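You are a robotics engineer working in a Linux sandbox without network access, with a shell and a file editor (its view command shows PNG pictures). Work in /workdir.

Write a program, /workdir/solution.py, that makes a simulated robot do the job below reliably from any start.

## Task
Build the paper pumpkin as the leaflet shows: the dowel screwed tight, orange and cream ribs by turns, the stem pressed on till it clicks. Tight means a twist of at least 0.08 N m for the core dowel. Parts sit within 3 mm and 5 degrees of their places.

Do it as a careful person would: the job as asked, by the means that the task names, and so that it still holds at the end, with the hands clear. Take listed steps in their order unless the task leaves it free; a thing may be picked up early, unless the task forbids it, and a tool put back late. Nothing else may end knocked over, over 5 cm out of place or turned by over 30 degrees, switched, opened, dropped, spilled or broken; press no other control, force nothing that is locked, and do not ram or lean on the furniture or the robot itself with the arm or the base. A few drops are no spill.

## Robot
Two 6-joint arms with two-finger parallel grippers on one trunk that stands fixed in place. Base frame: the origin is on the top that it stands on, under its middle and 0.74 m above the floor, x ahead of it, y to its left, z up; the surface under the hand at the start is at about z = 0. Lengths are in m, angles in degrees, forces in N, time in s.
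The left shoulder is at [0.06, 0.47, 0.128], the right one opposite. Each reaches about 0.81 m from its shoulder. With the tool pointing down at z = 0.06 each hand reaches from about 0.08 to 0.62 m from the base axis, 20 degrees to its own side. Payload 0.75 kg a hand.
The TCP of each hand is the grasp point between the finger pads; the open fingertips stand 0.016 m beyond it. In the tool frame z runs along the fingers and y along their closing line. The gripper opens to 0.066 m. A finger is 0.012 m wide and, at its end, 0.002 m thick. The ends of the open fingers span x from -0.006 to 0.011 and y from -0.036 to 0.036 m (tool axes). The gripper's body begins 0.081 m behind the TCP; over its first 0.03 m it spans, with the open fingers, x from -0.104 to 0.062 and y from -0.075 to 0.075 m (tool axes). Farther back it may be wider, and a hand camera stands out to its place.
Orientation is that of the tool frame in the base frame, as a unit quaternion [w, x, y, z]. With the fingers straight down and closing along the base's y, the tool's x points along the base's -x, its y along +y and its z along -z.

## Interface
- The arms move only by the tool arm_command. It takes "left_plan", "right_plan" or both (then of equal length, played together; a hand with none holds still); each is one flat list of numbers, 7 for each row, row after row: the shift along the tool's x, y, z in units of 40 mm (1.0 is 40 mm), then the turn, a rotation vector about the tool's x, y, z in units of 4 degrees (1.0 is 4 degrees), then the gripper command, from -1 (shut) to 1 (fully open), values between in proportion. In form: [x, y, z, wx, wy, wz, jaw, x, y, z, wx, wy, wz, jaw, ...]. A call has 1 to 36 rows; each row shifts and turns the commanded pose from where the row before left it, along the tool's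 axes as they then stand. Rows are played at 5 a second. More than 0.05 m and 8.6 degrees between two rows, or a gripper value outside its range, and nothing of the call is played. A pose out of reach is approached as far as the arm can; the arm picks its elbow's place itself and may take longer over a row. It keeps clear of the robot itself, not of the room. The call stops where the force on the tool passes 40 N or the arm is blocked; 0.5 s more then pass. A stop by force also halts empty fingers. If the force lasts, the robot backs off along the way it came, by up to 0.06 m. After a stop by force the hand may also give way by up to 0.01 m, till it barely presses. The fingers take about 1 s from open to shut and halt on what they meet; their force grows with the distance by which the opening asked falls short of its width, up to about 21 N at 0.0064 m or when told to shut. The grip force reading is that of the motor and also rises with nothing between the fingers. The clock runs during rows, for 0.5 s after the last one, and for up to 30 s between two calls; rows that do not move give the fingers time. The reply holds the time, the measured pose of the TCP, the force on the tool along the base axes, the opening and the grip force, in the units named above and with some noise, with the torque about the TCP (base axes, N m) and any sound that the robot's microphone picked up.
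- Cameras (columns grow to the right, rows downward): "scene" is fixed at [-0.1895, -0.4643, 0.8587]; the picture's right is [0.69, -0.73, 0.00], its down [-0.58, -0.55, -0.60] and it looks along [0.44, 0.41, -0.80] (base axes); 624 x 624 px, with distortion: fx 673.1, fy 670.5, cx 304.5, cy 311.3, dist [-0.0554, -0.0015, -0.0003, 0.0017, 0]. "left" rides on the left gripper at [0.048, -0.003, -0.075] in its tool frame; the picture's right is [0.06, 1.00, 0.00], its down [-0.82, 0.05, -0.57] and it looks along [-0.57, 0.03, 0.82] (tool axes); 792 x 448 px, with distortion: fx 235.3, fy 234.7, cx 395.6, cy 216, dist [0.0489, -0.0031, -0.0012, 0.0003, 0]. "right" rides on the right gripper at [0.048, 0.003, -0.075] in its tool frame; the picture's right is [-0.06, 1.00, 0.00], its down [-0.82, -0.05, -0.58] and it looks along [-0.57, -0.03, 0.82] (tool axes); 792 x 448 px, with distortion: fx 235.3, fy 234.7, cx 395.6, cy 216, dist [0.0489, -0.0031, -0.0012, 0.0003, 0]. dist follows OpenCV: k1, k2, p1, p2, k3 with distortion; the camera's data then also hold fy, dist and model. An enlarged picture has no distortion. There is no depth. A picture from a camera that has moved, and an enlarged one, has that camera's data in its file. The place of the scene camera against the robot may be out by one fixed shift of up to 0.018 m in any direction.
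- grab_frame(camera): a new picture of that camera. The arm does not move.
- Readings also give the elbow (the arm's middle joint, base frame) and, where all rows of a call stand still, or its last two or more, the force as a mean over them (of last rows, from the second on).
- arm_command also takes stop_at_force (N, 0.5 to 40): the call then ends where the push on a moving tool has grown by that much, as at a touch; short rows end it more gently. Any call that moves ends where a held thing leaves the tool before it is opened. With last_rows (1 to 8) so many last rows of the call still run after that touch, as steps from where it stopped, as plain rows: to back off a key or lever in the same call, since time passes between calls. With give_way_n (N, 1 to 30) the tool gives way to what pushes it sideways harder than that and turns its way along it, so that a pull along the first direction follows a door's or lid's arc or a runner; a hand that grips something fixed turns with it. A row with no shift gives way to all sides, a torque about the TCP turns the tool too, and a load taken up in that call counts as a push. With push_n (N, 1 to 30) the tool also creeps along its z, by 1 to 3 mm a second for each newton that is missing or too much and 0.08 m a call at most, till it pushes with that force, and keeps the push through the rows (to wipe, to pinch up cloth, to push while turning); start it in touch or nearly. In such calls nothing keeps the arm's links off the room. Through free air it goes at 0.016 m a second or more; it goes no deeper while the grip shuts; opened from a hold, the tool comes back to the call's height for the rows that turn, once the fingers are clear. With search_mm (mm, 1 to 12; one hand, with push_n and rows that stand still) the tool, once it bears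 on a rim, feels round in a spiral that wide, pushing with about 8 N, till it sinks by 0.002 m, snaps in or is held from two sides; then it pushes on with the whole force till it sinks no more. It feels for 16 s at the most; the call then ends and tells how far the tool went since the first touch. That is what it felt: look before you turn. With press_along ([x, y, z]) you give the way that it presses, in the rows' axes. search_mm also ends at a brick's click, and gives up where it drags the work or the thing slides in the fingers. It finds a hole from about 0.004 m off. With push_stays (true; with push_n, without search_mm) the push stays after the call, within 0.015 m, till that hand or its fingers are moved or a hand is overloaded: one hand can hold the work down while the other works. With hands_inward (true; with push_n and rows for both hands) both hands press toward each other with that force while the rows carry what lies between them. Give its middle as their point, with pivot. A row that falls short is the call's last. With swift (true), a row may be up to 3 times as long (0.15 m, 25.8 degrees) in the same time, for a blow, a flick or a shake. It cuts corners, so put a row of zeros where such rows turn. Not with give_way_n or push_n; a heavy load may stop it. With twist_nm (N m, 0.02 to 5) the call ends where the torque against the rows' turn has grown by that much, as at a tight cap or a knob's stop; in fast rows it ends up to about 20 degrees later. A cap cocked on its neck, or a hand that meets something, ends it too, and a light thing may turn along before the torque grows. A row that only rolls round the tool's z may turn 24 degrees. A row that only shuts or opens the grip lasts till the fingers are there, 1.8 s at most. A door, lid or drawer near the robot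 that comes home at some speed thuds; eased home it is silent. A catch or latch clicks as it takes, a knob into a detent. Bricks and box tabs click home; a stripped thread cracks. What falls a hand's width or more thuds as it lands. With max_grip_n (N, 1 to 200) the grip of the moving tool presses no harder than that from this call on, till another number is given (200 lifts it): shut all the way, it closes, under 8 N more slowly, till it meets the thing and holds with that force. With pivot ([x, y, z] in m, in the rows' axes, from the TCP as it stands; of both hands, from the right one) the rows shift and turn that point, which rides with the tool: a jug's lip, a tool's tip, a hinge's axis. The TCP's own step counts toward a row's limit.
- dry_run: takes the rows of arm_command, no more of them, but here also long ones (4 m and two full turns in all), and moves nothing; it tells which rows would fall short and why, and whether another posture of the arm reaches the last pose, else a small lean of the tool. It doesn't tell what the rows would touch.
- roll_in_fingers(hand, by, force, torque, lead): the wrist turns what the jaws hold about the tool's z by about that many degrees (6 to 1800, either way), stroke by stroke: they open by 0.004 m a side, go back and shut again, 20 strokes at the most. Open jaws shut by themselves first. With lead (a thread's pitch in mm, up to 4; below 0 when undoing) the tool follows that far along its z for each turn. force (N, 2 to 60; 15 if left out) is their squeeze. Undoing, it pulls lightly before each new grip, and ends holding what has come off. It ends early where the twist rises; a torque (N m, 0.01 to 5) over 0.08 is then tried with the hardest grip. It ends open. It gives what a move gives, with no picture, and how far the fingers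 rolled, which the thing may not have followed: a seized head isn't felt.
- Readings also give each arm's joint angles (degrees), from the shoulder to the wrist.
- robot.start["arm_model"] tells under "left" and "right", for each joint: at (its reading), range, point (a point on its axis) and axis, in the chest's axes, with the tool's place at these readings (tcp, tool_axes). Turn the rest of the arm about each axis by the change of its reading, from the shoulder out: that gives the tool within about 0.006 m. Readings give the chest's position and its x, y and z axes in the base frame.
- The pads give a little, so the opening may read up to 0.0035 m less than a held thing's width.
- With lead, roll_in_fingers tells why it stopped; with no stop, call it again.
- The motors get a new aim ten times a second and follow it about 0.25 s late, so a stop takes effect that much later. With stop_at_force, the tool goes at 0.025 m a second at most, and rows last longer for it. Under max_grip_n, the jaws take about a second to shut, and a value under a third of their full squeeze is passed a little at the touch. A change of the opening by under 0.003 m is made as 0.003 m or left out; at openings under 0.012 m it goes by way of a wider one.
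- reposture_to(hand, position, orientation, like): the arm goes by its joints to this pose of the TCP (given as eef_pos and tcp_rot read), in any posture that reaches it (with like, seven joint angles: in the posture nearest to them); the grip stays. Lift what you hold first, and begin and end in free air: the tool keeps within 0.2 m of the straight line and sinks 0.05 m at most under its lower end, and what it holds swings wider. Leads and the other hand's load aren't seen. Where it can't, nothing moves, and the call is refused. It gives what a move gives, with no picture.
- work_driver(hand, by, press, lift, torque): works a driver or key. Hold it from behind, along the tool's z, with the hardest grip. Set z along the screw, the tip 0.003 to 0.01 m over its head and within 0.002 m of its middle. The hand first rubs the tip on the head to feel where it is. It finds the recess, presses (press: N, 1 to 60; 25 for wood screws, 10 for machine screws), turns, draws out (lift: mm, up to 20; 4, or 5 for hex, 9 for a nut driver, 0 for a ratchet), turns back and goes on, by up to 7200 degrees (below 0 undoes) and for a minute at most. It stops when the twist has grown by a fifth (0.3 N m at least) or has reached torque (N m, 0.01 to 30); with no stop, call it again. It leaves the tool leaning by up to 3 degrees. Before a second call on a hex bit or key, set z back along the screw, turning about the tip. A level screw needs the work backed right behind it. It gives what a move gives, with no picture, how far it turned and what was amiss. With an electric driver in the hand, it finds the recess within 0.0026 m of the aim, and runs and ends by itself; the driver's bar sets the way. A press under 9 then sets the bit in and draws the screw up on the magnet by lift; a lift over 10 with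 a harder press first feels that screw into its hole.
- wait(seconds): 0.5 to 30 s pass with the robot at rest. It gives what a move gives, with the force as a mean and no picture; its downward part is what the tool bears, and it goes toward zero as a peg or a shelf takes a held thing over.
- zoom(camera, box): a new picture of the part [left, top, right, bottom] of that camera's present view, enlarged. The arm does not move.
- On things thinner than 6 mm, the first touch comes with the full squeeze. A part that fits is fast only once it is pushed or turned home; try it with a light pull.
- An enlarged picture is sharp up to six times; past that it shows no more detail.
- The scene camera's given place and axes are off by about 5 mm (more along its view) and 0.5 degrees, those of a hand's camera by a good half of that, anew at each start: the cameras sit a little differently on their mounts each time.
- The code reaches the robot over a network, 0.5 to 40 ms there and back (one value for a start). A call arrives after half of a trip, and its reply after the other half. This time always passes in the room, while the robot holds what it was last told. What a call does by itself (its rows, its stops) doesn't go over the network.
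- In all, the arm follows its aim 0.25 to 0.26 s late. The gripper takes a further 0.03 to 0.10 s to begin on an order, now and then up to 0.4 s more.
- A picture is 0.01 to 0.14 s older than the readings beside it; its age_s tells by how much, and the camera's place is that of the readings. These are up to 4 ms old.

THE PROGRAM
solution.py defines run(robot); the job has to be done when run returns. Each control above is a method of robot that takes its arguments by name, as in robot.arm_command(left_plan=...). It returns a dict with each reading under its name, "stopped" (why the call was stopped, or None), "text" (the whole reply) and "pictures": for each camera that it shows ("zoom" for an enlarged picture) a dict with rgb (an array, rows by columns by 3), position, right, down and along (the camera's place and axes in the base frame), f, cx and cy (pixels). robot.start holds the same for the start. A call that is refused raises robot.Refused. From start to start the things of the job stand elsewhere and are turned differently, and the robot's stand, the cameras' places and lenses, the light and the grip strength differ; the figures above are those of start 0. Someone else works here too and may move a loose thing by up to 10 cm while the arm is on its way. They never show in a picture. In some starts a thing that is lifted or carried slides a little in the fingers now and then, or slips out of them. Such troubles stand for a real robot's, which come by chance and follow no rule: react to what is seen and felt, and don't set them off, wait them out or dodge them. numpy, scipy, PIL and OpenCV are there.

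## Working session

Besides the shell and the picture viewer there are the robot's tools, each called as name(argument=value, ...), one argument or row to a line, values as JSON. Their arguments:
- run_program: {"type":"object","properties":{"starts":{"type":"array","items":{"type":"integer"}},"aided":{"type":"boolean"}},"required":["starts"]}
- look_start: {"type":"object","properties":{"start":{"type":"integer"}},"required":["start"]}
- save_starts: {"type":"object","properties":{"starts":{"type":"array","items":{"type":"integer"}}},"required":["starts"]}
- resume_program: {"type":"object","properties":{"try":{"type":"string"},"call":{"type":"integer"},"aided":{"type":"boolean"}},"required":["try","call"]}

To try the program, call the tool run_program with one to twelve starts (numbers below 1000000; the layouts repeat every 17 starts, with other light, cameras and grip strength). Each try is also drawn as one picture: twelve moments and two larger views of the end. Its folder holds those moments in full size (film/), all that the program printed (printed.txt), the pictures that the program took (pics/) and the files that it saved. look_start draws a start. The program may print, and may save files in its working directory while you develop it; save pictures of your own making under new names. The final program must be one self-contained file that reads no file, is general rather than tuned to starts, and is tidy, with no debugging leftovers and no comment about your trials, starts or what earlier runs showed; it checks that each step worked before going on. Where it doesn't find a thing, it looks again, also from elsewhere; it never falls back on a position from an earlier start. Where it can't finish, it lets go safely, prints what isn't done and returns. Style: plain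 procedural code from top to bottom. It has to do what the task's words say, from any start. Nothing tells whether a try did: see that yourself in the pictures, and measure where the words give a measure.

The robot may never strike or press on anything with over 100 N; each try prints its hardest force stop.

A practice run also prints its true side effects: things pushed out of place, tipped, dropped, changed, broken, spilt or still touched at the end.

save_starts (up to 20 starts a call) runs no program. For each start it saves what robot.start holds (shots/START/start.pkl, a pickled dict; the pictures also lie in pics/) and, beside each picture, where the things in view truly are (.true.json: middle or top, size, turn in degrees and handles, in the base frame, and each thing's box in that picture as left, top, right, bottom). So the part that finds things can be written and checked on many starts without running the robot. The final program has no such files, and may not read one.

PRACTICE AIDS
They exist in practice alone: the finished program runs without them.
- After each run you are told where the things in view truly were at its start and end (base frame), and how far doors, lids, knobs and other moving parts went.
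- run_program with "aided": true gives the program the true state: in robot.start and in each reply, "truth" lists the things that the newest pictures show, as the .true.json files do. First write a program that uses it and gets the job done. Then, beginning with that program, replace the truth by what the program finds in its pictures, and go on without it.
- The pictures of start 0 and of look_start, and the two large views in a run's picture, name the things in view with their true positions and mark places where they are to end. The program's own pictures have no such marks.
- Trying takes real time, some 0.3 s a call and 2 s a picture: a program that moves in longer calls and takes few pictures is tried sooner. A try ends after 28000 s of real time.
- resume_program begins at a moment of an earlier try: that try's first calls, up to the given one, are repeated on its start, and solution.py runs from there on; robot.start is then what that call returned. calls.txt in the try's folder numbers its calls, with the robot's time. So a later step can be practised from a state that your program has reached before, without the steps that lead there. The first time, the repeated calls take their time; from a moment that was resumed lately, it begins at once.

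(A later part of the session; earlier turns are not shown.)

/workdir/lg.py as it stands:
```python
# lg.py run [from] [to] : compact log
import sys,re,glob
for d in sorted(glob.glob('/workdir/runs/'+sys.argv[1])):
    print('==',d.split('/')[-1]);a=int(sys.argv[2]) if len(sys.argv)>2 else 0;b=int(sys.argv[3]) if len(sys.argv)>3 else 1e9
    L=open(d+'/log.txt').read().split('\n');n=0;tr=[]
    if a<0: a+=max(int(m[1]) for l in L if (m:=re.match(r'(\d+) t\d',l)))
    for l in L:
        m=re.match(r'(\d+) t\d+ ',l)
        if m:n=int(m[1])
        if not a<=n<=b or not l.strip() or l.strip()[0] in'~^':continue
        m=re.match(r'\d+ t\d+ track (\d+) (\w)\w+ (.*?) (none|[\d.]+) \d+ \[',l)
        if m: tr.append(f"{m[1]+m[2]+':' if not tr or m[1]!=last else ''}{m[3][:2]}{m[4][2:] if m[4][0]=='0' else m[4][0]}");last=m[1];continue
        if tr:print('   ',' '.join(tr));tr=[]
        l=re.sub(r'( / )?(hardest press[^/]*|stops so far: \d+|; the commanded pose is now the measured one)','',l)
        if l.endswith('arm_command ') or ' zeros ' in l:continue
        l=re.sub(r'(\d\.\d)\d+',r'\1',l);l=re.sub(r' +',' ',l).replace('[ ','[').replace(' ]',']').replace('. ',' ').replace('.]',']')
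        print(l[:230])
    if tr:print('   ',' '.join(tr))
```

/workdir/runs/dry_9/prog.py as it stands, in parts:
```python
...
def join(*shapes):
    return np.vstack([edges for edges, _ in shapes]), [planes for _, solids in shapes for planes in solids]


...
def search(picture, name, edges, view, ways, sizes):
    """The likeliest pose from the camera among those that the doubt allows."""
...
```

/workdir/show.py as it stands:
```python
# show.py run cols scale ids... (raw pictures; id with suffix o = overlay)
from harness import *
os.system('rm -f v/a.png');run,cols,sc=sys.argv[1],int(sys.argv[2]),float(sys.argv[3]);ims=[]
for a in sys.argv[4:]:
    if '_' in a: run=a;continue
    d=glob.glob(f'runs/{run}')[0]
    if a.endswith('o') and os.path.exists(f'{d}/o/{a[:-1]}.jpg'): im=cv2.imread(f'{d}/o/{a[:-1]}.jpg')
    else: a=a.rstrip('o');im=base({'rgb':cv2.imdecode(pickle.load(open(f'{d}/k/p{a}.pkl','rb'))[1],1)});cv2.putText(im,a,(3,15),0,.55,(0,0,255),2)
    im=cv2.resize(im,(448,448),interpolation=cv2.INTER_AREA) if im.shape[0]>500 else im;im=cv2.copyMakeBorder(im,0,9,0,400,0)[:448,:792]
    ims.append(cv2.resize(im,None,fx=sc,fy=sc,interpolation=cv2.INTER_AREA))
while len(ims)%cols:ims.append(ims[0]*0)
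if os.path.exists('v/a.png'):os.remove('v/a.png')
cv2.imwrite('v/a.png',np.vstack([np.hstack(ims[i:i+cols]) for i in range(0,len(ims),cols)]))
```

run_program(
  starts=[0,2,4,5,7,9,10,19],
)

```text
start 0: the program ran to its end; ended at 844 s after 558 calls; force stops 0; side effects: none; picture: runs/039_start0/film.png
truly, at the start (base frame, m): pumpkin plinth middle [0.384, -0.026, 0.016], turned -70.0 degrees; orange pumpkin rib middle [0.274, 0.162, 0.062], turned -89.0 degrees; cream pumpkin rib middle [0.317, -0.248, 0.062], turned -90.0 degrees; orange pumpkin rib middle [0.317, 0.163, 0.062], turned -89.0 degrees; cream pumpkin rib middle [0.36, -0.248, 0.062], turned -90.0 degrees; orange pumpkin rib middle [0.36, 0.164, 0.062], turned -89.0 degrees; cream pumpkin rib middle [0.403, -0.248, 0.062], turned -90.0 degrees; orange pumpkin rib middle [0.403, 0.165, 0.062], turned -89.0 degrees; cream pumpkin rib middle [0.446, -0.248, 0.062], turned -90.0 degrees; orange pumpkin rib middle [0.446, 0.166, 0.062], turned -89.0 degrees; cream pumpkin rib middle [0.489, -0.249, 0.062], turned -90.0 degrees; pumpkin crown middle [0.229, 0.055, 0.004], turned -142.0 degrees; pumpkin leaf middle [0.216, -0.343, 0.002], turned -9.0 degrees; pumpkin leaf middle [0.402, -0.353, 0.022], turned -90.0 degrees; core dowel middle [0.402, 0.277, 0.07], turned 91.0 degrees; pumpkin stem middle [0.495, -0.436, 0.01], turned 177.0 degrees
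truly, at the end (base frame, m): pumpkin plinth middle [0.215, -0.001, 0.016], turned 112.0 degrees; orange pumpkin rib middle [0.163, -0.007, 0.064], turned -176.0 degrees; cream pumpkin rib middle [0.232, -0.051, 0.064], turned -68.0 degrees; orange pumpkin rib middle [0.202, -0.052, 0.064], turned -104.0 degrees; cream pumpkin rib middle [0.266, 0.002, 0.064], turned 4.0 degrees; orange pumpkin rib middle [0.26, -0.026, 0.064], turned -32.0 degrees; cream pumpkin rib middle [0.097, 0.051, 0.002], turned 65.0 degrees; orange pumpkin rib middle [0.254, 0.032, 0.064], turned 40.0 degrees; cream pumpkin rib middle [0.169, 0.024, 0.064], turned 148.0 degrees; orange pumpkin rib middle [0.197, 0.048, 0.064], turned 112.0 degrees; cream pumpkin rib middle [0.056, 0.071, 0.005], turned 50.0 degrees; pumpkin crown middle [0.214, -0.002, 0.124], turned -141.0 degrees; pumpkin leaf middle [0.216, -0.343, 0.002], turned -9.0 degrees; pumpkin leaf middle [0.302, -0.078, 0.004], turned 14.0 degrees; core dowel middle [0.215, -0.001, 0.086], turned -132.0 degrees; pumpkin stem middle [0.495, -0.436, 0.01], turned 177.0 degrees

start 2: the program ran to its end; ended at 814 s after 581 calls; force stops 0; side effects: none; picture: runs/039_start2/film.png
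truly, at the start (base frame, m): pumpkin plinth middle [0.3, -0.072, 0.016], turned -87.0 degrees; orange pumpkin rib middle [0.237, 0.158, 0.062], turned -90.0 degrees; cream pumpkin rib middle [0.237, -0.248, 0.062], turned -90.0 degrees; orange pumpkin rib middle [0.28, 0.158, 0.062], turned -90.0 degrees; cream pumpkin rib middle [0.28, -0.248, 0.062], turned -90.0 degrees; orange pumpkin rib middle [0.323, 0.158, 0.062], turned -90.0 degrees; cream pumpkin rib middle [0.323, -0.248, 0.062], turned -90.0 degrees; orange pumpkin rib middle [0.366, 0.158, 0.062], turned -90.0 degrees; cream pumpkin rib middle [0.366, -0.248, 0.062], turned -90.0 degrees; orange pumpkin rib middle [0.409, 0.158, 0.062], turned -90.0 degrees; cream pumpkin rib middle [0.409, -0.248, 0.062], turned -90.0 degrees; pumpkin crown middle [0.421, 0.056, 0.004], turned 72.0 degrees; pumpkin leaf middle [0.239, -0.374, 0.022], turned 23.0 degrees; pumpkin leaf middle [0.323, -0.353, 0.022], turned -90.0 degrees; core dowel middle [0.368, 0.27, 0.07], turned 90.0 degrees; pumpkin stem middle [0.413, -0.429, 0.017], turned 143.0 degrees
truly, at the end (base frame, m): pumpkin plinth middle [0.208, 0.007, 0.016], turned -96.0 degrees; orange pumpkin rib middle [0.203, -0.045, 0.064], turned -96.0 degrees; cream pumpkin rib middle [0.234, -0.038, 0.064], turned -60.0 degrees; orange pumpkin rib middle [0.157, -0.004, 0.064], turned -168.0 degrees; cream pumpkin rib middle [0.26, 0.018, 0.064], turned 12.0 degrees; orange pumpkin rib middle [0.256, -0.014, 0.064], turned -24.0 degrees; cream pumpkin rib middle [0.159, 0.026, 0.064], turned 156.0 degrees; orange pumpkin rib middle [0.243, 0.047, 0.064], turned 48.0 degrees; cream pumpkin rib middle [0.173, -0.032, 0.064], turned -132.0 degrees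; orange pumpkin rib middle [0.185, 0.054, 0.064], turned 120.0 degrees; cream pumpkin rib middle [0.216, 0.059, 0.064], turned 84.0 degrees; pumpkin crown middle [0.096, 0.031, 0.004], turned -118.0 degrees; pumpkin leaf middle [0.18, 0.005, 0.13], turned -176.0 degrees; pumpkin leaf middle [0.223, -0.017, 0.124], turned -60.0 degrees; core dowel middle [0.208, 0.007, 0.086], turned 39.0 degrees; pumpkin stem middle [0.014, 0.238, 0.01], turned -144.0 degrees

start 4: the program ran to its end; ended at 817 s after 527 calls; force stops 0; side effects: none; picture: runs/039_start4/film.png
truly, at the start (base frame, m): pumpkin plinth middle [0.279, -0.014, 0.016], turned -109.0 degrees; orange pumpkin rib middle [0.257, 0.147, 0.062], turned -88.0 degrees; cream pumpkin rib middle [0.226, -0.225, 0.062], turned -103.0 degrees; orange pumpkin rib middle [0.3, 0.148, 0.062], turned -88.0 degrees; cream pumpkin rib middle [0.268, -0.235, 0.062], turned -103.0 degrees; orange pumpkin rib middle [0.343, 0.15, 0.062], turned -88.0 degrees; cream pumpkin rib middle [0.31, -0.245, 0.062], turned -103.0 degrees; orange pumpkin rib middle [0.386, 0.152, 0.062], turned -88.0 degrees; cream pumpkin rib middle [0.352, -0.255, 0.062], turned -103.0 degrees; orange pumpkin rib middle [0.429, 0.153, 0.062], turned -88.0 degrees; cream pumpkin rib middle [0.394, -0.265, 0.062], turned -103.0 degrees; pumpkin crown middle [0.203, 0.169, 0.004], turned 114.0 degrees; pumpkin leaf middle [0.147, -0.329, 0.002], turned 32.0 degrees; pumpkin leaf middle [0.286, -0.347, 0.022], turned -103.0 degrees; core dowel middle [0.384, 0.264, 0.07], turned 92.0 degrees; pumpkin stem middle [0.379, -0.417, 0.035], turned -133.0 degrees
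truly, at the end (base frame, m): pumpkin plinth middle [0.212, 0.01, 0.016], turned -117.0 degrees; orange pumpkin rib middle [0.166, -0.016, 0.064], turned -153.0 degrees; cream pumpkin rib middle [0.189, -0.122, 0.01], turned 163.0 degrees; orange pumpkin rib middle [0.219, -0.041, 0.064], turned -82.0 degrees; cream pumpkin rib middle [0.081, -0.032, 0.002], turned -85.0 degrees; orange pumpkin rib middle [0.263, 0.002, 0.064], turned -9.0 degrees; cream pumpkin rib middle [0.248, -0.027, 0.064], turned -46.0 degrees; orange pumpkin rib middle [0.236, 0.056, 0.064], turned 63.0 degrees; cream pumpkin rib middle [0.16, 0.019, 0.064], turned 171.0 degrees; orange pumpkin rib middle [0.175, 0.047, 0.064], turned 135.0 degrees; cream pumpkin rib middle [0.259, 0.033, 0.064], turned 27.0 degrees; pumpkin crown middle [0.244, -0.007, 0.124], turned 28.0 degrees; pumpkin leaf middle [0.147, -0.329, 0.002], turned 32.0 degrees; pumpkin leaf middle [0.23, -0.011, 0.14], turned -45.0 degrees; core dowel middle [0.212, 0.01, 0.086], turned 54.0 degrees; pumpkin stem middle [0.379, -0.417, 0.035], turned -133.0 degrees

start 5: the program ran to its end; ended at 799 s after 581 calls; force stops 0; side effects: none; picture: runs/039_start5/film.png
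truly, at the start (base frame, m): pumpkin plinth middle [0.31, -0.032, 0.016], turned -74.0 degrees; orange pumpkin rib middle [0.242, 0.146, 0.062], turned -91.0 degrees; cream pumpkin rib middle [0.252, -0.26, 0.062], turned -88.0 degrees; orange pumpkin rib middle [0.285, 0.145, 0.062], turned -91.0 degrees; cream pumpkin rib middle [0.295, -0.258, 0.062], turned -88.0 degrees; orange pumpkin rib middle [0.328, 0.144, 0.062], turned -91.0 degrees; cream pumpkin rib middle [0.338, -0.257, 0.062], turned -88.0 degrees; orange pumpkin rib middle [0.371, 0.143, 0.062], turned -91.0 degrees; cream pumpkin rib middle [0.381, -0.255, 0.062], turned -88.0 degrees; orange pumpkin rib middle [0.414, 0.142, 0.062], turned -91.0 degrees; cream pumpkin rib middle [0.424, -0.254, 0.062], turned -88.0 degrees; pumpkin crown middle [0.176, 0.243, 0.004], turned 33.0 degrees; pumpkin leaf middle [0.193, -0.327, 0.002], turned 125.0 degrees; pumpkin leaf middle [0.342, -0.362, 0.022], turned -88.0 degrees; core dowel middle [0.375, 0.255, 0.07], turned 89.0 degrees; pumpkin stem middle [0.45, -0.36, 0.035], turned -10.0 degrees
truly, at the end (base frame, m): pumpkin plinth middle [0.209, 0.007, 0.016], turned -86.0 degrees; orange pumpkin rib middle [0.161, -0.013, 0.064], turned -158.0 degrees; cream pumpkin rib middle [0.24, -0.035, 0.064], turned -50.0 degrees; orange pumpkin rib middle [0.212, -0.045, 0.064], turned -86.0 degrees; cream pumpkin rib middle [0.257, 0.026, 0.064], turned 23.0 degrees; orange pumpkin rib middle [0.259, -0.006, 0.064], turned -14.0 degrees; cream pumpkin rib middle [0.158, 0.019, 0.064], turned 166.0 degrees; orange pumpkin rib middle [0.236, 0.051, 0.064], turned 58.0 degrees; cream pumpkin rib middle [0.205, 0.059, 0.064], turned 94.0 degrees;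 orange pumpkin rib middle [0.175, 0.047, 0.064], turned 130.0 degrees; cream pumpkin rib middle [0.181, -0.038, 0.064], turned -123.0 degrees; pumpkin crown middle [0.209, 0.007, 0.124], turned 22.0 degrees; pumpkin leaf middle [0.18, 0.006, 0.14], turned -180.0 degrees; pumpkin leaf middle [0.226, -0.016, 0.132], turned -52.0 degrees; core dowel middle [0.209, 0.007, 0.086], turned 30.0 degrees; pumpkin stem middle [0.209, 0.007, 0.162], turned 43.0 degrees

start 7: the program ran to its end; ended at 785 s after 543 calls; force stops 0; side effects: none; picture: runs/039_start7/film.png
truly, at the start (base frame, m): pumpkin plinth middle [0.283, -0.025, 0.016], turned -104.0 degrees; orange pumpkin rib middle [0.217, 0.144, 0.062], turned -80.0 degrees; cream pumpkin rib middle [0.21, -0.258, 0.062], turned -87.0 degrees; orange pumpkin rib middle [0.259, 0.151, 0.062], turned -80.0 degrees; cream pumpkin rib middle [0.253, -0.256, 0.062], turned -87.0 degrees; orange pumpkin rib middle [0.301, 0.159, 0.062], turned -80.0 degrees; cream pumpkin rib middle [0.296, -0.254, 0.062], turned -87.0 degrees; orange pumpkin rib middle [0.344, 0.166, 0.062], turned -80.0 degrees; cream pumpkin rib middle [0.339, -0.252, 0.062], turned -87.0 degrees; orange pumpkin rib middle [0.386, 0.174, 0.062], turned -80.0 degrees; cream pumpkin rib middle [0.382, -0.25, 0.062], turned -87.0 degrees; pumpkin crown middle [0.201, 0.319, 0.015], turned -21.0 degrees; pumpkin leaf middle [0.222, -0.368, 0.022], turned 176.0 degrees; pumpkin leaf middle [0.301, -0.359, 0.022], turned -87.0 degrees; core dowel middle [0.326, 0.277, 0.07], turned 100.0 degrees; pumpkin stem middle [0.359, -0.454, 0.017], turned -114.0 degrees
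truly, at the end (base frame, m): pumpkin plinth middle [0.197, 0.007, 0.016], turned -142.0 degrees; orange pumpkin rib middle [0.182, -0.043, 0.064], turned -106.0 degrees; cream pumpkin rib middle [0.214, -0.043, 0.064], turned -70.0 degrees; orange pumpkin rib middle [0.239, -0.023, 0.064], turned -34.0 degrees; cream pumpkin rib middle [0.249, 0.008, 0.064], turned 2.0 degrees; orange pumpkin rib middle [0.238, 0.038, 0.064], turned 38.0 degrees; cream pumpkin rib middle [0.153, 0.036, 0.064], turned 146.0 degrees; orange pumpkin rib middle [0.144, 0.005, 0.064], turned -178.0 degrees; cream pumpkin rib middle [0.155, -0.025, 0.064], turned -142.0 degrees; orange pumpkin rib middle [0.179, 0.056, 0.064], turned 110.0 degrees; cream pumpkin rib middle [0.211, 0.057, 0.064], turned 74.0 degrees; pumpkin crown middle [0.196, 0.007, 0.124], turned 147.0 degrees; pumpkin leaf middle [0.169, 0.013, 0.138], turned 166.0 degrees; pumpkin leaf middle [0.206, -0.02, 0.132], turned -71.0 degrees; core dowel middle [0.197, 0.007, 0.086], turned 15.0 degrees; pumpkin stem middle [0.196, 0.007, 0.163], turned -73.0 degrees

start 9: the program ran to its end; ended at 855 s after 600 calls; force stops 0; side effects: none; picture: runs/039_start9/film.png
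truly, at the start (base frame, m): pumpkin plinth middle [0.343, -0.044, 0.016], turned -88.0 degrees; orange pumpkin rib middle [0.287, 0.158, 0.062], turned -90.0 degrees; cream pumpkin rib middle [0.26, -0.259, 0.062], turned -84.0 degrees; orange pumpkin rib middle [0.33, 0.158, 0.062], turned -90.0 degrees; cream pumpkin rib middle [0.302, -0.255, 0.062], turned -84.0 degrees; orange pumpkin rib middle [0.373, 0.158, 0.062], turned -90.0 degrees; cream pumpkin rib middle [0.345, -0.25, 0.062], turned -84.0 degrees; orange pumpkin rib middle [0.416, 0.158, 0.062], turned -90.0 degrees; cream pumpkin rib middle [0.388, -0.245, 0.062], turned -84.0 degrees; orange pumpkin rib middle [0.459, 0.158, 0.062], turned -90.0 degrees; cream pumpkin rib middle [0.431, -0.241, 0.062], turned -84.0 degrees; pumpkin crown middle [0.449, 0.065, 0.004], turned 97.0 degrees; pumpkin leaf middle [0.244, -0.448, 0.011], turned -132.0 degrees; pumpkin leaf middle [0.356, -0.354, 0.022], turned -84.0 degrees; core dowel middle [0.418, 0.27, 0.07], turned 90.0 degrees; pumpkin stem middle [0.49, -0.407, 0.01], turned -114.0 degrees
truly, at the end (base frame, m): pumpkin plinth middle [0.212, 0.0, 0.016], turned -120.0 degrees; orange pumpkin rib middle [0.185, -0.044, 0.064], turned -121.0 degrees; cream pumpkin rib middle [0.262, -0.011, 0.064], turned -12.0 degrees; orange pumpkin rib middle [0.161, 0.012, 0.064], turned 167.0 degrees; cream pumpkin rib middle [0.217, -0.051, 0.064], turned -84.0 degrees; orange pumpkin rib middle [0.246, -0.039, 0.064], turned -48.0 degrees; cream pumpkin rib middle [0.177, 0.039, 0.064], turned 132.0 degrees; orange pumpkin rib middle [0.259, 0.021, 0.064], turned 23.0 degrees; cream pumpkin rib middle [0.164, -0.02, 0.064], turned -157.0 degrees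; orange pumpkin rib middle [0.206, 0.052, 0.064], turned 96.0 degrees; cream pumpkin rib middle [0.238, 0.045, 0.064], turned 60.0 degrees; pumpkin crown middle [0.211, 0.001, 0.124], turned 95.0 degrees; pumpkin leaf middle [0.239, -0.004, 0.132], turned -10.0 degrees; pumpkin leaf middle [0.191, -0.019, 0.138], turned -138.0 degrees; core dowel middle [0.212, 0.0, 0.086], turned 15.0 degrees; pumpkin stem middle [0.199, -0.085, 0.017], turned -85.0 degrees

start 10: the program ran to its end; ended at 852 s after 590 calls; force stops 0; side effects: none; picture: runs/039_start10/film.png
truly, at the start (base frame, m): pumpkin plinth middle [0.324, -0.065, 0.016], turned -95.0 degrees; orange pumpkin rib middle [0.276, 0.158, 0.062], turned -96.0 degrees; cream pumpkin rib middle [0.298, -0.267, 0.062], turned -82.0 degrees; orange pumpkin rib middle [0.319, 0.154, 0.062], turned -96.0 degrees; cream pumpkin rib middle [0.341, -0.261, 0.062], turned -82.0 degrees; orange pumpkin rib middle [0.362, 0.15, 0.062], turned -96.0 degrees; cream pumpkin rib middle [0.384, -0.255, 0.062], turned -82.0 degrees; orange pumpkin rib middle [0.405, 0.145, 0.062], turned -96.0 degrees; cream pumpkin rib middle [0.426, -0.248, 0.062], turned -82.0 degrees; orange pumpkin rib middle [0.447, 0.141, 0.062], turned -96.0 degrees; cream pumpkin rib middle [0.469, -0.242, 0.062], turned -82.0 degrees; pumpkin crown middle [0.193, 0.177, 0.004], turned -54.0 degrees; pumpkin leaf middle [0.218, -0.397, 0.002], turned -127.0 degrees; pumpkin leaf middle [0.398, -0.359, 0.022], turned -82.0 degrees; core dowel middle [0.418, 0.257, 0.07], turned 84.0 degrees; pumpkin stem middle [0.427, -0.423, 0.017], turned -73.0 degrees
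truly, at the end (base frame, m): pumpkin plinth middle [0.208, 0.003, 0.016], turned -101.0 degrees; orange pumpkin rib middle [0.17, -0.032, 0.064], turned -138.0 degrees; cream pumpkin rib middle [0.253, -0.025, 0.064], turned -29.0 degrees; orange pumpkin rib middle [0.162, 0.026, 0.064], turned 151.0 degrees; cream pumpkin rib middle [0.249, 0.036, 0.064], turned 43.0 degrees; orange pumpkin rib middle [0.26, 0.006, 0.064], turned 7.0 degrees; cream pumpkin rib middle [0.187, 0.05, 0.064], turned 115.0 degrees; orange pumpkin rib middle [0.23, -0.044, 0.064], turned -65.0 degrees; cream pumpkin rib middle [0.157, -0.003, 0.064], turned -174.0 degrees; orange pumpkin rib middle [0.219, 0.054, 0.064], turned 79.0 degrees; cream pumpkin rib middle [0.198, -0.048, 0.064], turned -101.0 degrees; pumpkin crown middle [0.209, 0.002, 0.124], turned -65.0 degrees; pumpkin leaf middle [0.183, -0.01, 0.138], turned -153.0 degrees; pumpkin leaf middle [0.233, -0.011, 0.132], turned -30.0 degrees; core dowel middle [0.208, 0.003, 0.086], turned 35.0 degrees; pumpkin stem middle [0.208, 0.003, 0.163], turned 11.0 degrees

start 19: the program ran to its end; ended at 861 s after 594 calls; force stops 0; side effects: none; picture: runs/039_start19/film.png
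truly, at the start (base frame, m): pumpkin plinth middle [0.3, -0.072, 0.016], turned -87.0 degrees; orange pumpkin rib middle [0.237, 0.158, 0.062], turned -90.0 degrees; cream pumpkin rib middle [0.237, -0.248, 0.062], turned -90.0 degrees; orange pumpkin rib middle [0.28, 0.158, 0.062], turned -90.0 degrees; cream pumpkin rib middle [0.28, -0.248, 0.062], turned -90.0 degrees; orange pumpkin rib middle [0.323, 0.158, 0.062], turned -90.0 degrees; cream pumpkin rib middle [0.323, -0.248, 0.062], turned -90.0 degrees; orange pumpkin rib middle [0.366, 0.158, 0.062], turned -90.0 degrees; cream pumpkin rib middle [0.366, -0.248, 0.062], turned -90.0 degrees; orange pumpkin rib middle [0.409, 0.158, 0.062], turned -90.0 degrees; cream pumpkin rib middle [0.409, -0.248, 0.062], turned -90.0 degrees; pumpkin crown middle [0.421, 0.056, 0.004], turned 72.0 degrees; pumpkin leaf middle [0.239, -0.374, 0.022], turned 23.0 degrees; pumpkin leaf middle [0.323, -0.353, 0.022], turned -90.0 degrees; core dowel middle [0.368, 0.27, 0.07], turned 90.0 degrees; pumpkin stem middle [0.413, -0.429, 0.017], turned 143.0 degrees
truly, at the end (base frame, m): pumpkin plinth middle [0.209, 0.019, 0.016], turned -133.0 degrees; orange pumpkin rib middle [0.202, -0.033, 0.064], turned -97.0 degrees; cream pumpkin rib middle [0.234, -0.027, 0.064], turned -61.0 degrees; orange pumpkin rib middle [0.157, 0.012, 0.064], turned -169.0 degrees; cream pumpkin rib middle [0.259, 0.031, 0.064], turned 11.0 degrees; orange pumpkin rib middle [0.256, -0.003, 0.064], turned -25.0 degrees; cream pumpkin rib middle [0.161, 0.041, 0.064], turned 155.0 degrees; orange pumpkin rib middle [0.244, 0.057, 0.064], turned 47.0 degrees; cream pumpkin rib middle [0.173, -0.019, 0.064], turned -133.0 degrees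; orange pumpkin rib middle [0.183, 0.064, 0.064], turned 119.0 degrees; cream pumpkin rib middle [0.215, 0.07, 0.064], turned 83.0 degrees; pumpkin crown middle [0.109, -0.029, 0.004], turned -19.0 degrees; pumpkin leaf middle [0.189, -0.002, 0.123], turned -133.0 degrees; pumpkin leaf middle [0.207, 0.047, 0.131], turned 93.0 degrees; core dowel middle [0.209, 0.019, 0.086], turned 2.0 degrees; pumpkin stem middle [0.209, 0.019, 0.162], turned -156.0 degrees
```

```bash
cd /workdir; for s in 0 2 4 5 7 9 10 19; do echo "== $s"; python3 lg.py 039_start$s | grep -E "TROUBLE|TEXT|slip|Error|aside" | cut -c1-170; done
```

```text
== 0
89 t171 aside crown
177 t362 TEXT arm_command stopped in row 10 (left hand): the torque grew by the amount asked
192 t386 slip [0.4 1.0 4.3 -0.2 4.0 -1.1]
272 t479 slip [-0.5 -0.0 4.9 -0.0 1.3 -0.0]
291 t504 slip [0.3 -0.4 3.7 -0.0 -1.8 0.2]
394 t633 slip [-0.6 0.0 -0.4 0.0 3.4 -0.0]
415 t653 slip [-0.7 -0.0 -0.3 -0.1 2.8 0.0]
422 t660 slip [-0.7 0.0 -0.0 0.0 2.8 -0.1]
426 t666 TROUBLE cream rib 3 the cream rib 3 does not go in [208.6 1.9 59.7 | yaw 147.5 tilt 0.0]
445 t702 slip [-0.4 0.2 9.5 0.2 2.4 0.2]
462 t719 slip [-0.7 0.0 -0.3 0.0 2.7 -0.0]
469 t727 slip [-1.1 0.0 0.1 1.1 3.7 0.3]
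476 t735 slip [-0.7 0 -0 0.0 2.8 0.0]
487 t747 TROUBLE cream rib 4 the cream rib 4 does not go in [212.8 -0.1 58.5 | yaw 148.3 tilt 0.1]
505 t780 TROUBLE cream rib 5 the plinth is not where it was [176.1 24.1 56.3 | yaw 148.0 tilt 0.9]
524 t807 slip [-0.5 0.0 2.5 0.2 0.3 3.0]
552 t839 TROUBLE leaf 1 the plinth is not where it was [215.5 -0.5 172.2 | yaw -66.6 tilt 0.8]
KeyError: 'leaf 1'
== 2
147 t275 TEXT arm_command stopped in row 27 (left hand): the torque grew by the amount asked
290 t461 slip [-0.0 -0.0 5.2 0.0 0.3 0.2]
477 t689 TROUBLE crown the crown does not go in [202.4 10.1 176.9 | yaw 156.4 tilt 0.1]
543 t762 slip [-0.8 0.9 0.5 0.5 0.7 -6.5]
574 t803 TROUBLE stem the plinth is not where it was [205.3 10.6 179.4 | yaw -173.8 tilt 0.2]
== 4
144 t272 TEXT arm_command stopped in row 25 (left hand): the torque grew by the amount asked
296 t473 slip [2.3 0.0 -0.7 0.0 -1.2 -0.1]
328 t506 TROUBLE cream rib 1 the cream rib 1 does not go in [209.1 12.6 59.1 | yaw -116.6 tilt 0.2]
389 t586 TROUBLE cream rib 2 the cream rib 2 does not go in [207.7 12.4 59.7 | yaw -116.8 tilt 0.3]
423 t636 slip [1.9 0.1 0.2 0.8 -3.6 0.4]
427 t640 TROUBLE cream rib 3 the plinth is not where it was [213.8 6.4 15.5 | yaw -45.2 tilt 4.0]
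485 t738 TROUBLE cream rib 5 the plinth is not where it was [211.5 9.9 20.3 | yaw 26.9 tilt 0.1]
503 t773 TROUBLE crown the plinth is not where it was [214.8 11.5 176.5 | yaw -80.6 tilt 0.3]
520 t798 TROUBLE leaf 1 the plinth is not where it was [210.6 11.8 176.5 | yaw -43.9 tilt 0.8]
KeyError: 'leaf 1'
== 5
150 t278 TEXT arm_command stopped in row 27 (left hand): the torque grew by the amount asked
389 t593 slip [-0.0 0.1 2.5 0.1 3.5 -0.1]
492 t712 slip [0.1 -0.5 -0.0 0.2 1.2 8.4]
575 t796 TEXT arm_command heard: snap
== 7
108 t196 slip [-0.5 0.2 -0.3 0.6 -0.6 -3.6]
151 t299 TEXT arm_command stopped in row 29 (left hand): the torque grew by the amount asked
363 t580 slip [2.5 -0.3 -0.2 -0.4 -4.8 -0.1]
366 t583 slip [-3 -0.0 0.7 -0.2 3.8 -0.0]
394 t628 slip [-1.7 -0.1 -2.6 0.0 0.1 -0.2]
397 t630 slip [0.2 -0.1 3.1 -0.1 0.4 0.0]
== 9
160 t287 TEXT arm_command stopped in row 30 (left hand): the torque grew by the amount asked
176 t310 slip [-0.5 1.0 5.8 0.2 3 -0.1]
258 t411 slip [-1.0 0.1 7.3 0.1 2.8 -0.1]
440 t654 slip [0.6 0.0 -1.1 0.2 -2.6 -0.2]
447 t662 slip [-1.5 -0.1 1.5 -0.2 4.8 0.2]
537 t765 slip [1.2 0.3 -1.5 1.3 -5.4 -0.2]
575 t806 TROUBLE leaf 2 the plinth is not where it was [216.7 8.6 136.8 | yaw -137.0 tilt 0.4]
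593 t840 TROUBLE stem the plinth is not where it was [215.9 5.6 180.3 | yaw -108.0 tilt 0.7]
597 t846 TEXT arm_command heard: thud
== 10
157 t286 TEXT arm_command stopped in row 27 (left hand): the torque grew by the amount asked
479 t712 TROUBLE crown the plinth is not where it was [209.8 4.2 120.8 | yaw -66.1 tilt 0.2]
550 t793 TROUBLE leaf 2 the plinth is not where it was [209.7 2.9 136.8 | yaw -155.5 tilt 0.4]
566 t824 slip [-1.6 0.8 -0.4 1.5 0.5 1.1]
587 t840 TROUBLE stem the plinth is not where it was [206.1 -5.1 140.3 | yaw -53.7 tilt 3.0]
== 19
151 t302 TEXT arm_command stopped in row 29 (left hand): the torque grew by the amount asked
247 t430 slip [-0.0 -0.4 6.0 -0 1.5 0.8]
302 t502 slip [-1.5 0.0 0.1 -0.7 2.3 -0.0]
340 t560 slip [-1.6 0.6 7.7 0.5 0.8 0.0]
384 t609 slip [1.3 0.0 2.3 -0.0 3.3 -0.2]
483 t736 TROUBLE crown the crown does not go in [202.9 19.6 179.5 | yaw -132.5 tilt 0.2]
552 t813 slip [-0.3 -0.8 0.4 -0.2 0.6 8.9]
588 t856 TEXT arm_command heard: snap
```

```bash
cd /workdir && python3 lg.py 039_start0 378 430; python3 lg.py 039_start4 280 330
```

```text
== 039_start0
378 t610 taken cream rib 3 2.1 [0.1 0.5 1.6 0.2 -0.3 -0.1]
379 t611 MARK held cream rib 3
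    383l:pl81 384r:pl92 383l:cr88 384r:cr91 386l:pl78 387r:pl82 386l:cr88 387r:cr90
389 t629 in [-0.7 0.5 18.6] [0.9 -2.0 12.2] [-0.9 3 13.9]
390 t630 in [-0.7 0.5 18.6] [3.0 -3.1 11.6] [-0.5 7.2 16.3]
    393l:pl81 394r:pl85 393l:cr89 394r:cr91
394 t633 slip [-0.6 0.0 -0.4 0.0 3.4 -0.0]
396 t636 in [-0.2 -0.7 19.3] [1.6 -3.4 13.0] [1.5 9.7 16.2]
397 t637 in [-0.2 -0.7 19.3] [2.5 -4.2 12.8] [0.6 10.7 18.2]
    400l:pl78 401r:pl86 400l:cr92 401r:cr87
403 t643 in [-0.4 -1.0 21.0] [2.3 -2.5 12.5] [0.6 7.1 14.4]
404 t644 in [-0.4 -1.0 21.0] [3.2 -4.1 12.5] [0.2 10.3 18.2]
    407l:pl81 408r:pl83 407l:cr91 408r:cr89
410 t650 in [-0.2 -0.0 19.5] [3.3 -2.3 12.6] [0.5 8.3 14.5]
411 t651 in [-0.2 -0.0 19.5] [3.8 -3.4 12.5] [-0.1 6.8 15.6]
    414l:pl80 415r:pl79 414l:cr91 415r:cr91
415 t653 slip [-0.7 -0.0 -0.3 -0.1 2.8 0.0]
417 t657 in [0 -1.0 21.2] [3.6 -1.8 12.8] [1 10.4 15.4]
418 t658 in [0 -1.0 21.2] [4.0 -2.6 12.6] [-1 2.6 13.6]
    421l:pl74 422r:pl79 421l:cr92 422r:cr88
422 t660 slip [-0.7 0.0 -0.0 0.0 2.8 -0.1]
424 t664 in [-0.9 -0.7 21.7] [2.8 -2.9 13.2] [-0.4 -0.9 8.8]
425 t665 in [-0.9 -0.7 21.7] [4.5 -3.6 12.7] [2.1 9.2 16.8]
426 t666 TROUBLE cream rib 3 the cream rib 3 does not go in [208.6 1.9 59.7 | yaw 147.5 tilt 0.0]
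426 t666 MARK trouble
426 t666 width 2.1
== 039_start4
280 t451 miss [0.0 0.3 -0.5]
281 t452 taken cream rib 1 1.7 [-0.3 0.0 -0.3 0.0 -0.1 -0.0]
282 t454 MARK held cream rib 1
    285l:pl80 286r:pl70 285l:cr94 286r:cr95 288l:pl81 289r:pl71 288l:cr93 289r:cr93
291 t469 in [0.8 0.9 18.7] [-2.5 0.5 12.9] [2.5 8.5 17.6]
292 t470 in [0.8 0.9 18.7] [-3.9 0.2 12.9] [3.5 8.4 18.1]
    295l:pl76 296r:pl83 295l:cr86 296r:cr88
296 t473 slip [2.3 0.0 -0.7 0.0 -1.2 -0.1]
298 t476 in [-0.3 1.0 18.6] [-1.9 -0.3 13.1] [2.4 6.2 15.2]
299 t477 in [-0.3 1.0 18.6] [-3.4 -0.3 12.9] [2.7 8.6 18.3]
    302l:pl80 303r:pl81 302l:cr86 303r:cr84
305 t483 in [0.3 0.9 19.2] [-2.2 -0.5 12.8] [4.4 8.6 16.9]
306 t484 in [0.3 0.9 19.2] [-3.0 -0.5 12.7] [1.9 4.1 17.3]
    309l:pl80 310r:pl79 309l:cr83 310r:cr82
312 t490 in [0.0 0.8 15.8] [-0.6 0.0 12.6] [1 2.6 12.3]
313 t491 in [0.0 0.8 15.8] [-2.0 -0.2 12.4] [1.8 5.4 19.1]
    316l:pl80 317r:pl80 316l:cr80 317r:cr81
319 t497 in [0.1 -0.8 19.3] [0.0 -0.8 13.3] [3.7 11.2 3.7]
320 t498 in [0.1 -0.8 19.3] [-1.5 -0.2 13.0] [-0.3 1 13.9]
    323l:pl77 324r:pl80 323l:cr75 324r:cr80
326 t504 in [0.2 -0.8 18.6] [0.2 -0 13.0] [0.8 6.7 16.7]
327 t505 in [0.2 -0.8 18.6] [-0.4 -0.0 13.0] [1.6 5.4 19.1]
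328 t506 TROUBLE cream rib 1 the cream rib 1 does not go in [209.1 12.6 59.1 | yaw -116.6 tilt 0.2]
328 t506 MARK trouble
328 t506 width 1.7
```

```bash
cd /workdir && python3 show.py 039_start4 2 1 285o 286o 323o 324o
```

```text
(no output)
```

View /workdir/v/a.png

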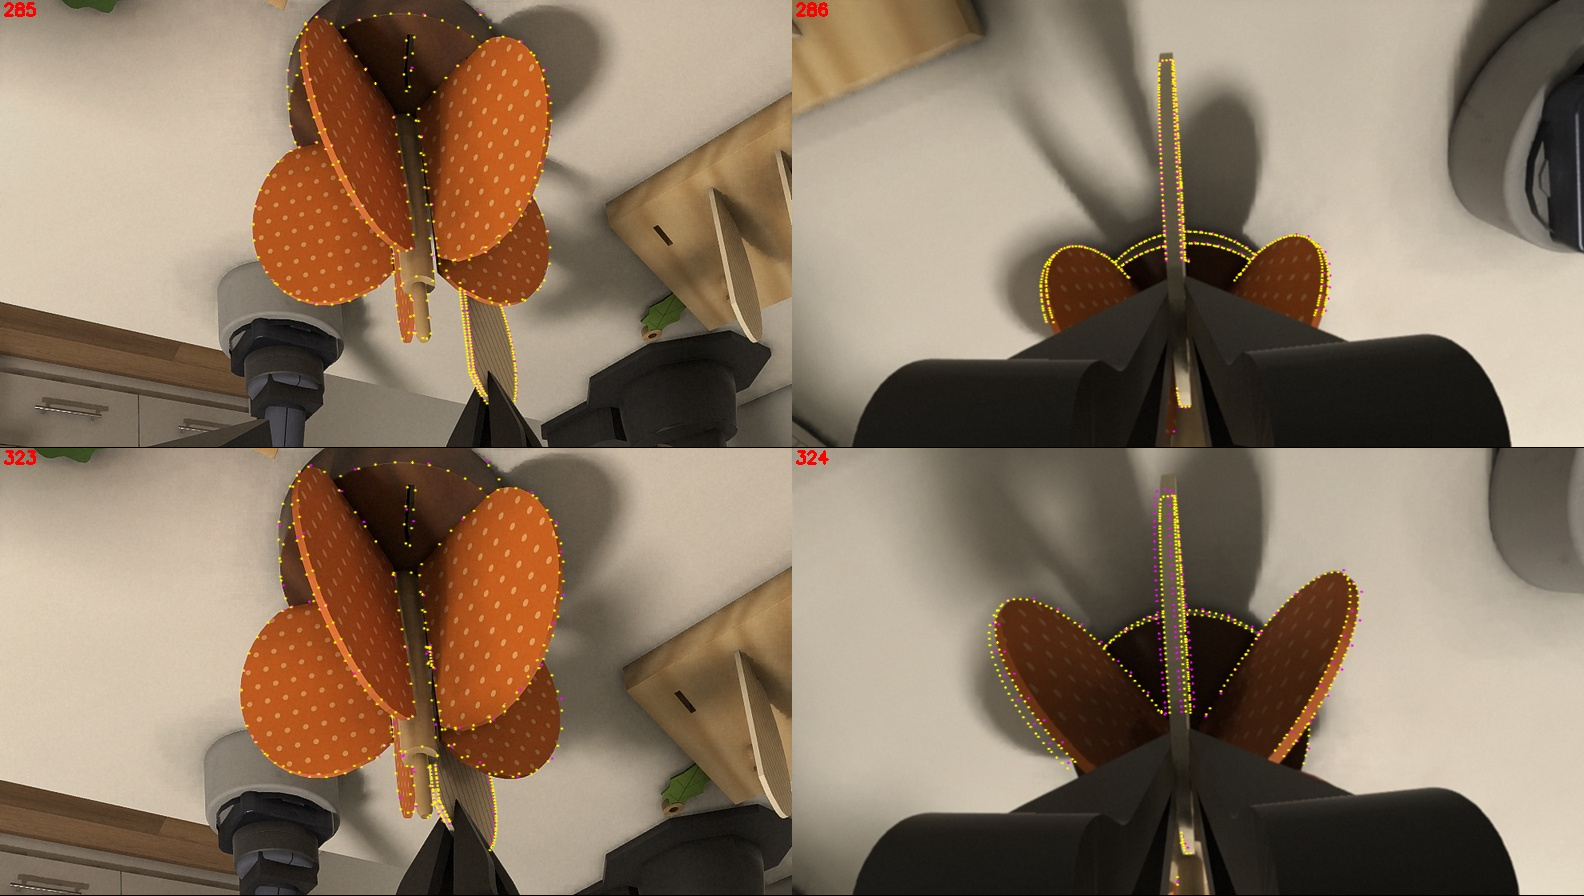

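```bash
cd /workdir && cat > st.py <<'EOF'
import sys,glob,re
for d in sorted(glob.glob('/workdir/runs/'+sys.argv[1])):
    out=[];h=[];m=0;ho=0
    for l in open(d+'/log.txt'):
        if re.match(r'\d+ t\d+ miss',l):m+=1
        if re.match(r'\d+ t\d+ hover',l):ho+=1
        if (x:=re.match(r'\d+ t\d+ in (\[.*?\])',l)):h.append(x[1])
        if (x:=re.search(r'(RESULT|TROUBLE) (\w)(\w)',l)): out.append(f"{x[2]+x[3]}:{m}/{len(set(h))}{'+'*ho}{'!' if x[1][0]=='T' else ''}");h=[];m=ho=0
    print(d.split('_')[-1],' '.join(out))
EOF
python3 st.py '039*'; python3 lg.py 039_start2 425 478;python3 lg.py 039_start5 470 590
```

```text
start0 do:4/1 or:1/1 or:1/1 or:1/2 or:1/1 or:1/2 cr:1/3 cr:1/1 cr:1/6! cr:1/6! cr:1/0! cr:1/1 le:1/0!
start10 do:2/1 or:1/1+ or:1/1 or:2/1 or:1/1+ or:1/2 cr:1/2 cr:1/1 cr:1/1+ cr:1/1 cr:1/1+ cr:5/1+! le:2/1 le:3/1! st:1/1!
start19 do:2/1 or:3/1 or:1/1 or:1/2 or:1/1 or:1/1 cr:1/1 cr:1/1 cr:1/2 cr:1/2 cr:1/1 cr:2/6! le:1/1+ le:1/1 st:1/1
start2 do:2/1 or:1/1 or:1/2 or:1/1 or:1/1 or:1/1 cr:1/1 cr:1/1 cr:1/1+ cr:1/2 cr:1/1+ cr:3/5+! le:1/2+ le:1/1 st:2/0!
start4 do:2/1 or:1/2 or:1/1 or:1/1 or:2/1 or:1/1 cr:1/6! cr:1/6! cr:1/2! cr:1/2 cr:1/1! cr:3/0! le:1/0!
start5 do:5/1 or:1/1 or:1/1 or:1/1 or:1/3 or:1/2 cr:2/1 cr:1/1 cr:1/3 cr:1/1 cr:1/1 cr:3/3 le:1/1 le:2/1 st:2/1
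start7 do:3/1 or:2/1 or:2/1 or:1/1 or:1/1 or:1/1 cr:1/1 cr:1/1 cr:1/1+ cr:1/2 cr:1/1 cr:4/1 le:1/1 le:1/1 st:1/1
start9 do:4/2 or:1/1 or:2/2 or:1/1 or:1/1+ or:1/2 cr:1/1+ cr:2/1 cr:1/4 cr:2/1 cr:1/2 cr:4/2+ le:1/2 le:1/1! st:1/0!
== 039_start2
    425r:cr94 426l:cr93 428r:pl74 429l:pl79 430r:cr95 431l:cr91
432 t653 hover [0.1 2.2 38.2]
    434r:pl75 435l:pl79 436r:cr94 437l:cr93
439 t657 in [-0.6 -0.0 37.7] [-0.2 0.3 32.0] [-0.7 -4.6 14.9]
440 t659 in [-0.6 -0.0 37.7] [-0.6 0.6 31.9] [0.1 -5.4 18.4]
    443r:pl76 444l:pl81 445r:cr95 446l:cr95
448 t664 in [-0.6 0.0 38.0] [-1.8 0.0 31.8] [0.2 -4.3 17]
449 t666 in [-0.6 0.0 38.0] [-1.9 0.3 31.7] [2.2 -5.2 18.3]
    452r:pl79 453l:pl80 454r:cr93 455l:cr95
457 t672 in [-0.1 0.2 38.0] [-0.8 0.4 31.8] [0.5 -6.2 16.7]
458 t673 in [-0.1 0.2 38.0] [-1.1 0.6 31.8] [0 -4.8 18.5]
    461r:pl78 462l:pl81 463r:cr90 464l:cr95
466 t679 in [-0.1 0.3 37.3] [-0.6 0.9 31.7] [0.3 -5.1 17.4]
467 t680 in [-0.1 0.3 37.3] [-0.8 1.0 31.6] [-0.6 -7.9 18.2]
    470r:pl74 471l:pl81 472r:cr93 473l:cr96
475 t686 in [-0.7 -1.4 38.7] [-1.1 -0.0 31.7] [1.3 -5.2 17.9]
476 t687 in [-0.7 -1.4 38.7] [-1.4 0.6 32] [0.8 -3.7 19.6]
477 t689 TROUBLE crown the crown does not go in [202.4 10.1 176.9 | yaw 156.4 tilt 0.1]
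477 t689 MARK trouble
477 t689 width 46.6
== 039_start5
    470r:pl57 471l:pl73 pl67 470r:pl55 pl58 471l:pl72 pl71 470r:pl54 472r:cr94 473l:cr1
473 t688 seat [-2.1 -0.0 -0.4] [0.1 0.0 0.2] [2.7 -6.9 14]
473 t688 MARK in crown
    476r:pl57 477l:pl70 pl72 476r:pl56 pl56 477l:pl71 pl71 476r:pl56 478r:cr95 479l:cr99
479 t692 RESULT crown True [-1.9 -0.4 -0.6 -0.1 -0.0 0.1]
479 t692 MARK done crown
479 t692 plan leaf 1 right [4.7 -0 18 0 180 0] [22 4 125 5 52 109]
    481r:le98 483r:le98
484 t701 miss [-0.4 0.1 -1.6]
485 t702 taken leaf 1 18.9 [0.1 -0.0 1.4 -0.1 -0.2 -0.2]
486 t704 MARK held leaf 1
    489l:pl74 490r:pl76 491l:le64 492r:le63 le92 491l:le94
492 t712 slip [0.1 -0.5 -0.0 0.2 1.2 8.4]
    494l:pl71 495r:pl75 496l:le92 497r:le92
499 t717 in [1.2 -0.4 32.4] [0.9 0.6 17.5] [1.2 4.1 3.9]
    501l:pl68 502r:pl80 pl80 501l:pl68 pl69 502r:pl79 pl82 501l:pl68 503l:le90 504r:le96
504 t719 seat [0.6 0.3 -0.4] [0.2 -0.0 -0.1] [5.5 15.5 4.3]
504 t719 MARK in leaf 1
    507l:pl74 508r:pl76 509l:le93 510r:le96
510 t723 RESULT leaf 1 True [0.5 0.4 0.8 -0.3 6.0 -0.3]
510 t723 MARK done leaf 1
510 t723 plan leaf 2 right [3.8 -0.8 20.0 -170 17.8 45.5] [64 2 142 -23 65 149]
    512r:le99 514r:le99
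515 t731 miss [0.8 1.5 -2.5]
517 t733 miss [0.2 0.0 -0.5]
518 t734 taken leaf 2 18.5 [0.0 0.0 0.3 0.1 -0.2 -0.0]
519 t736 MARK held leaf 2
    522l:pl80 523r:pl68 pl69 522l:pl79 pl79 523r:pl68 pl68 522l:pl77 524l:le92 525r:le96 527l:pl81 528r:pl64 pl74 527l:pl77 529l:le93 530r:le94
532 t750 in [-0.0 0.6 19.8] [-0.1 0.3 11.5] [1.1 4.6 4.3]
    534l:pl78 535r:pl74 536l:le85 537r:le91
537 t751 seat [0.3 0.5 -0.2] [0.7 0.3 -0.3] [0.4 1 6.4]
537 t751 MARK in leaf 2
    540l:pl79 541r:pl63 pl71 540l:pl76 542l:le95 543r:le95
543 t754 RESULT leaf 2 True [-0.4 0.2 1.0 0.5 6.8 -3.9]
543 t754 MARK done leaf 2
543 t754 plan stem right [4.7 -0 34 0 180 0] [13 17 103 4 62 129]
    545r:st96 547r:st93
548 t771 miss [2.4 -0.1 0.1]
550 t773 miss [1.1 -0.0 0.2]
551 t774 taken stem 17.6 [-1.9 -0.1 -0.6 -0.3 -0.5 0.1]
552 t776 MARK held stem
    555l:pl79 556r:pl83 557l:st99 558r:st98 560l:pl80 561r:pl81 562l:st97 563r:st95
565 t790 in [0.9 -0.1 12.4] [-0.4 -0.1 4.1] [1.4 2.9 5.9]
    567l:pl78 568r:pl87 569l:st98 570r:st98
570 t790 seat [-0.0 0.1 1.9] [-0 -0.1 0.0] [4.1 10.5 2.7]
570 t790 MARK in stem
571 t792 press 6 [4.9 15.5 9.1] [0.2 -0.2 146.0 | yaw -45.1 tilt 0.5]
572 t793 press 10 [4.7 15.8 10.1] [0.2 -0.5 146.0 | yaw -45.5 tilt 0.7]
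573 t794 press 14 [4.3 15.6 13.1] [0.0 -0.7 145.7 | yaw -45.8 tilt 0.9]
574 t795 press 18 [2.9 12.5 14.2] [0.1 -0.9 145.6 | yaw -46.2 tilt 1.3]
575 t796 TEXT arm_command heard: snap
575 t796 press 24 [4.2 17.7 20.3] [0.3 -2.0 144.9 | yaw -46.5 tilt 1.5]
    578l:pl78 579r:pl69 pl71 578l:pl77 580l:st98 581r:st71
581 t798 RESULT stem True [1.5 -0.7 -0.2 -1.5 -2.4 -1.2]
581 t798 MARK done stem
581 t798 plinth None [210.2 6.6 0.5 | yaw -13.5 tilt 0.1]
581 t798 left rack None [328.5 196.9 0.0 | yaw -90.9 tilt 0.0]
581 t798 right rack None [343.5 -307.8 0.0 | yaw -87.4 tilt 0.0]
581 t798 dowel plinth [210.3 6.5 20.8 | yaw -13.4 tilt 0.1]
581 t798 orange rib 1 plinth [210.5 5.9 21.2 | yaw -157.8 tilt 0.3]
581 t798 orange rib 2 plinth [209.8 6.8 20.9 | yaw -85.4 tilt 3.1]
581 t798 orange rib 3 plinth [210.6 6.7 20.6 | yaw -13.7 tilt 2.2]
581 t798 orange rib 4 plinth [210.6 7.9 19.5 | yaw 58.5 tilt 1.0]
581 t798 orange rib 5 plinth [209.9 7.0 19.9 | yaw 130.5 tilt 0.4]
581 t798 cream rib 1 plinth [210.6 5.6 20.0 | yaw -49.5 tilt 3.0]
581 t798 cream rib 2 plinth [210.4 6.4 20.0 | yaw 22.6 tilt 0.4]
581 t798 cream rib 3 plinth [209.7 6.6 19.5 | yaw 166.8 tilt 0.7]
581 t798 cream rib 4 plinth [210.6 6.9 19.8 | yaw 94.3 tilt 0.5]
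581 t798 cream rib 5 plinth [210.0 5.4 19.6 | yaw -121.2 tilt 0.8]
581 t798 crown plinth [210.1 7.5 120.3 | yaw 166.9 tilt 0.2]
581 t798 leaf 1 plinth [210.1 6.7 129.8 | yaw -49.0 tilt 6.1]
581 t798 leaf 2 plinth [210.9 6.4 138.0 | yaw -178.4 tilt 6.8]
581 t798 stem plinth [210.4 4.8 144.8 | yaw -59.7 tilt 2.9]
```

```bash
cd /workdir && python3 show.py 039_start2 2 1 434o 435o 436o 437o
```

```text
(no output)
```

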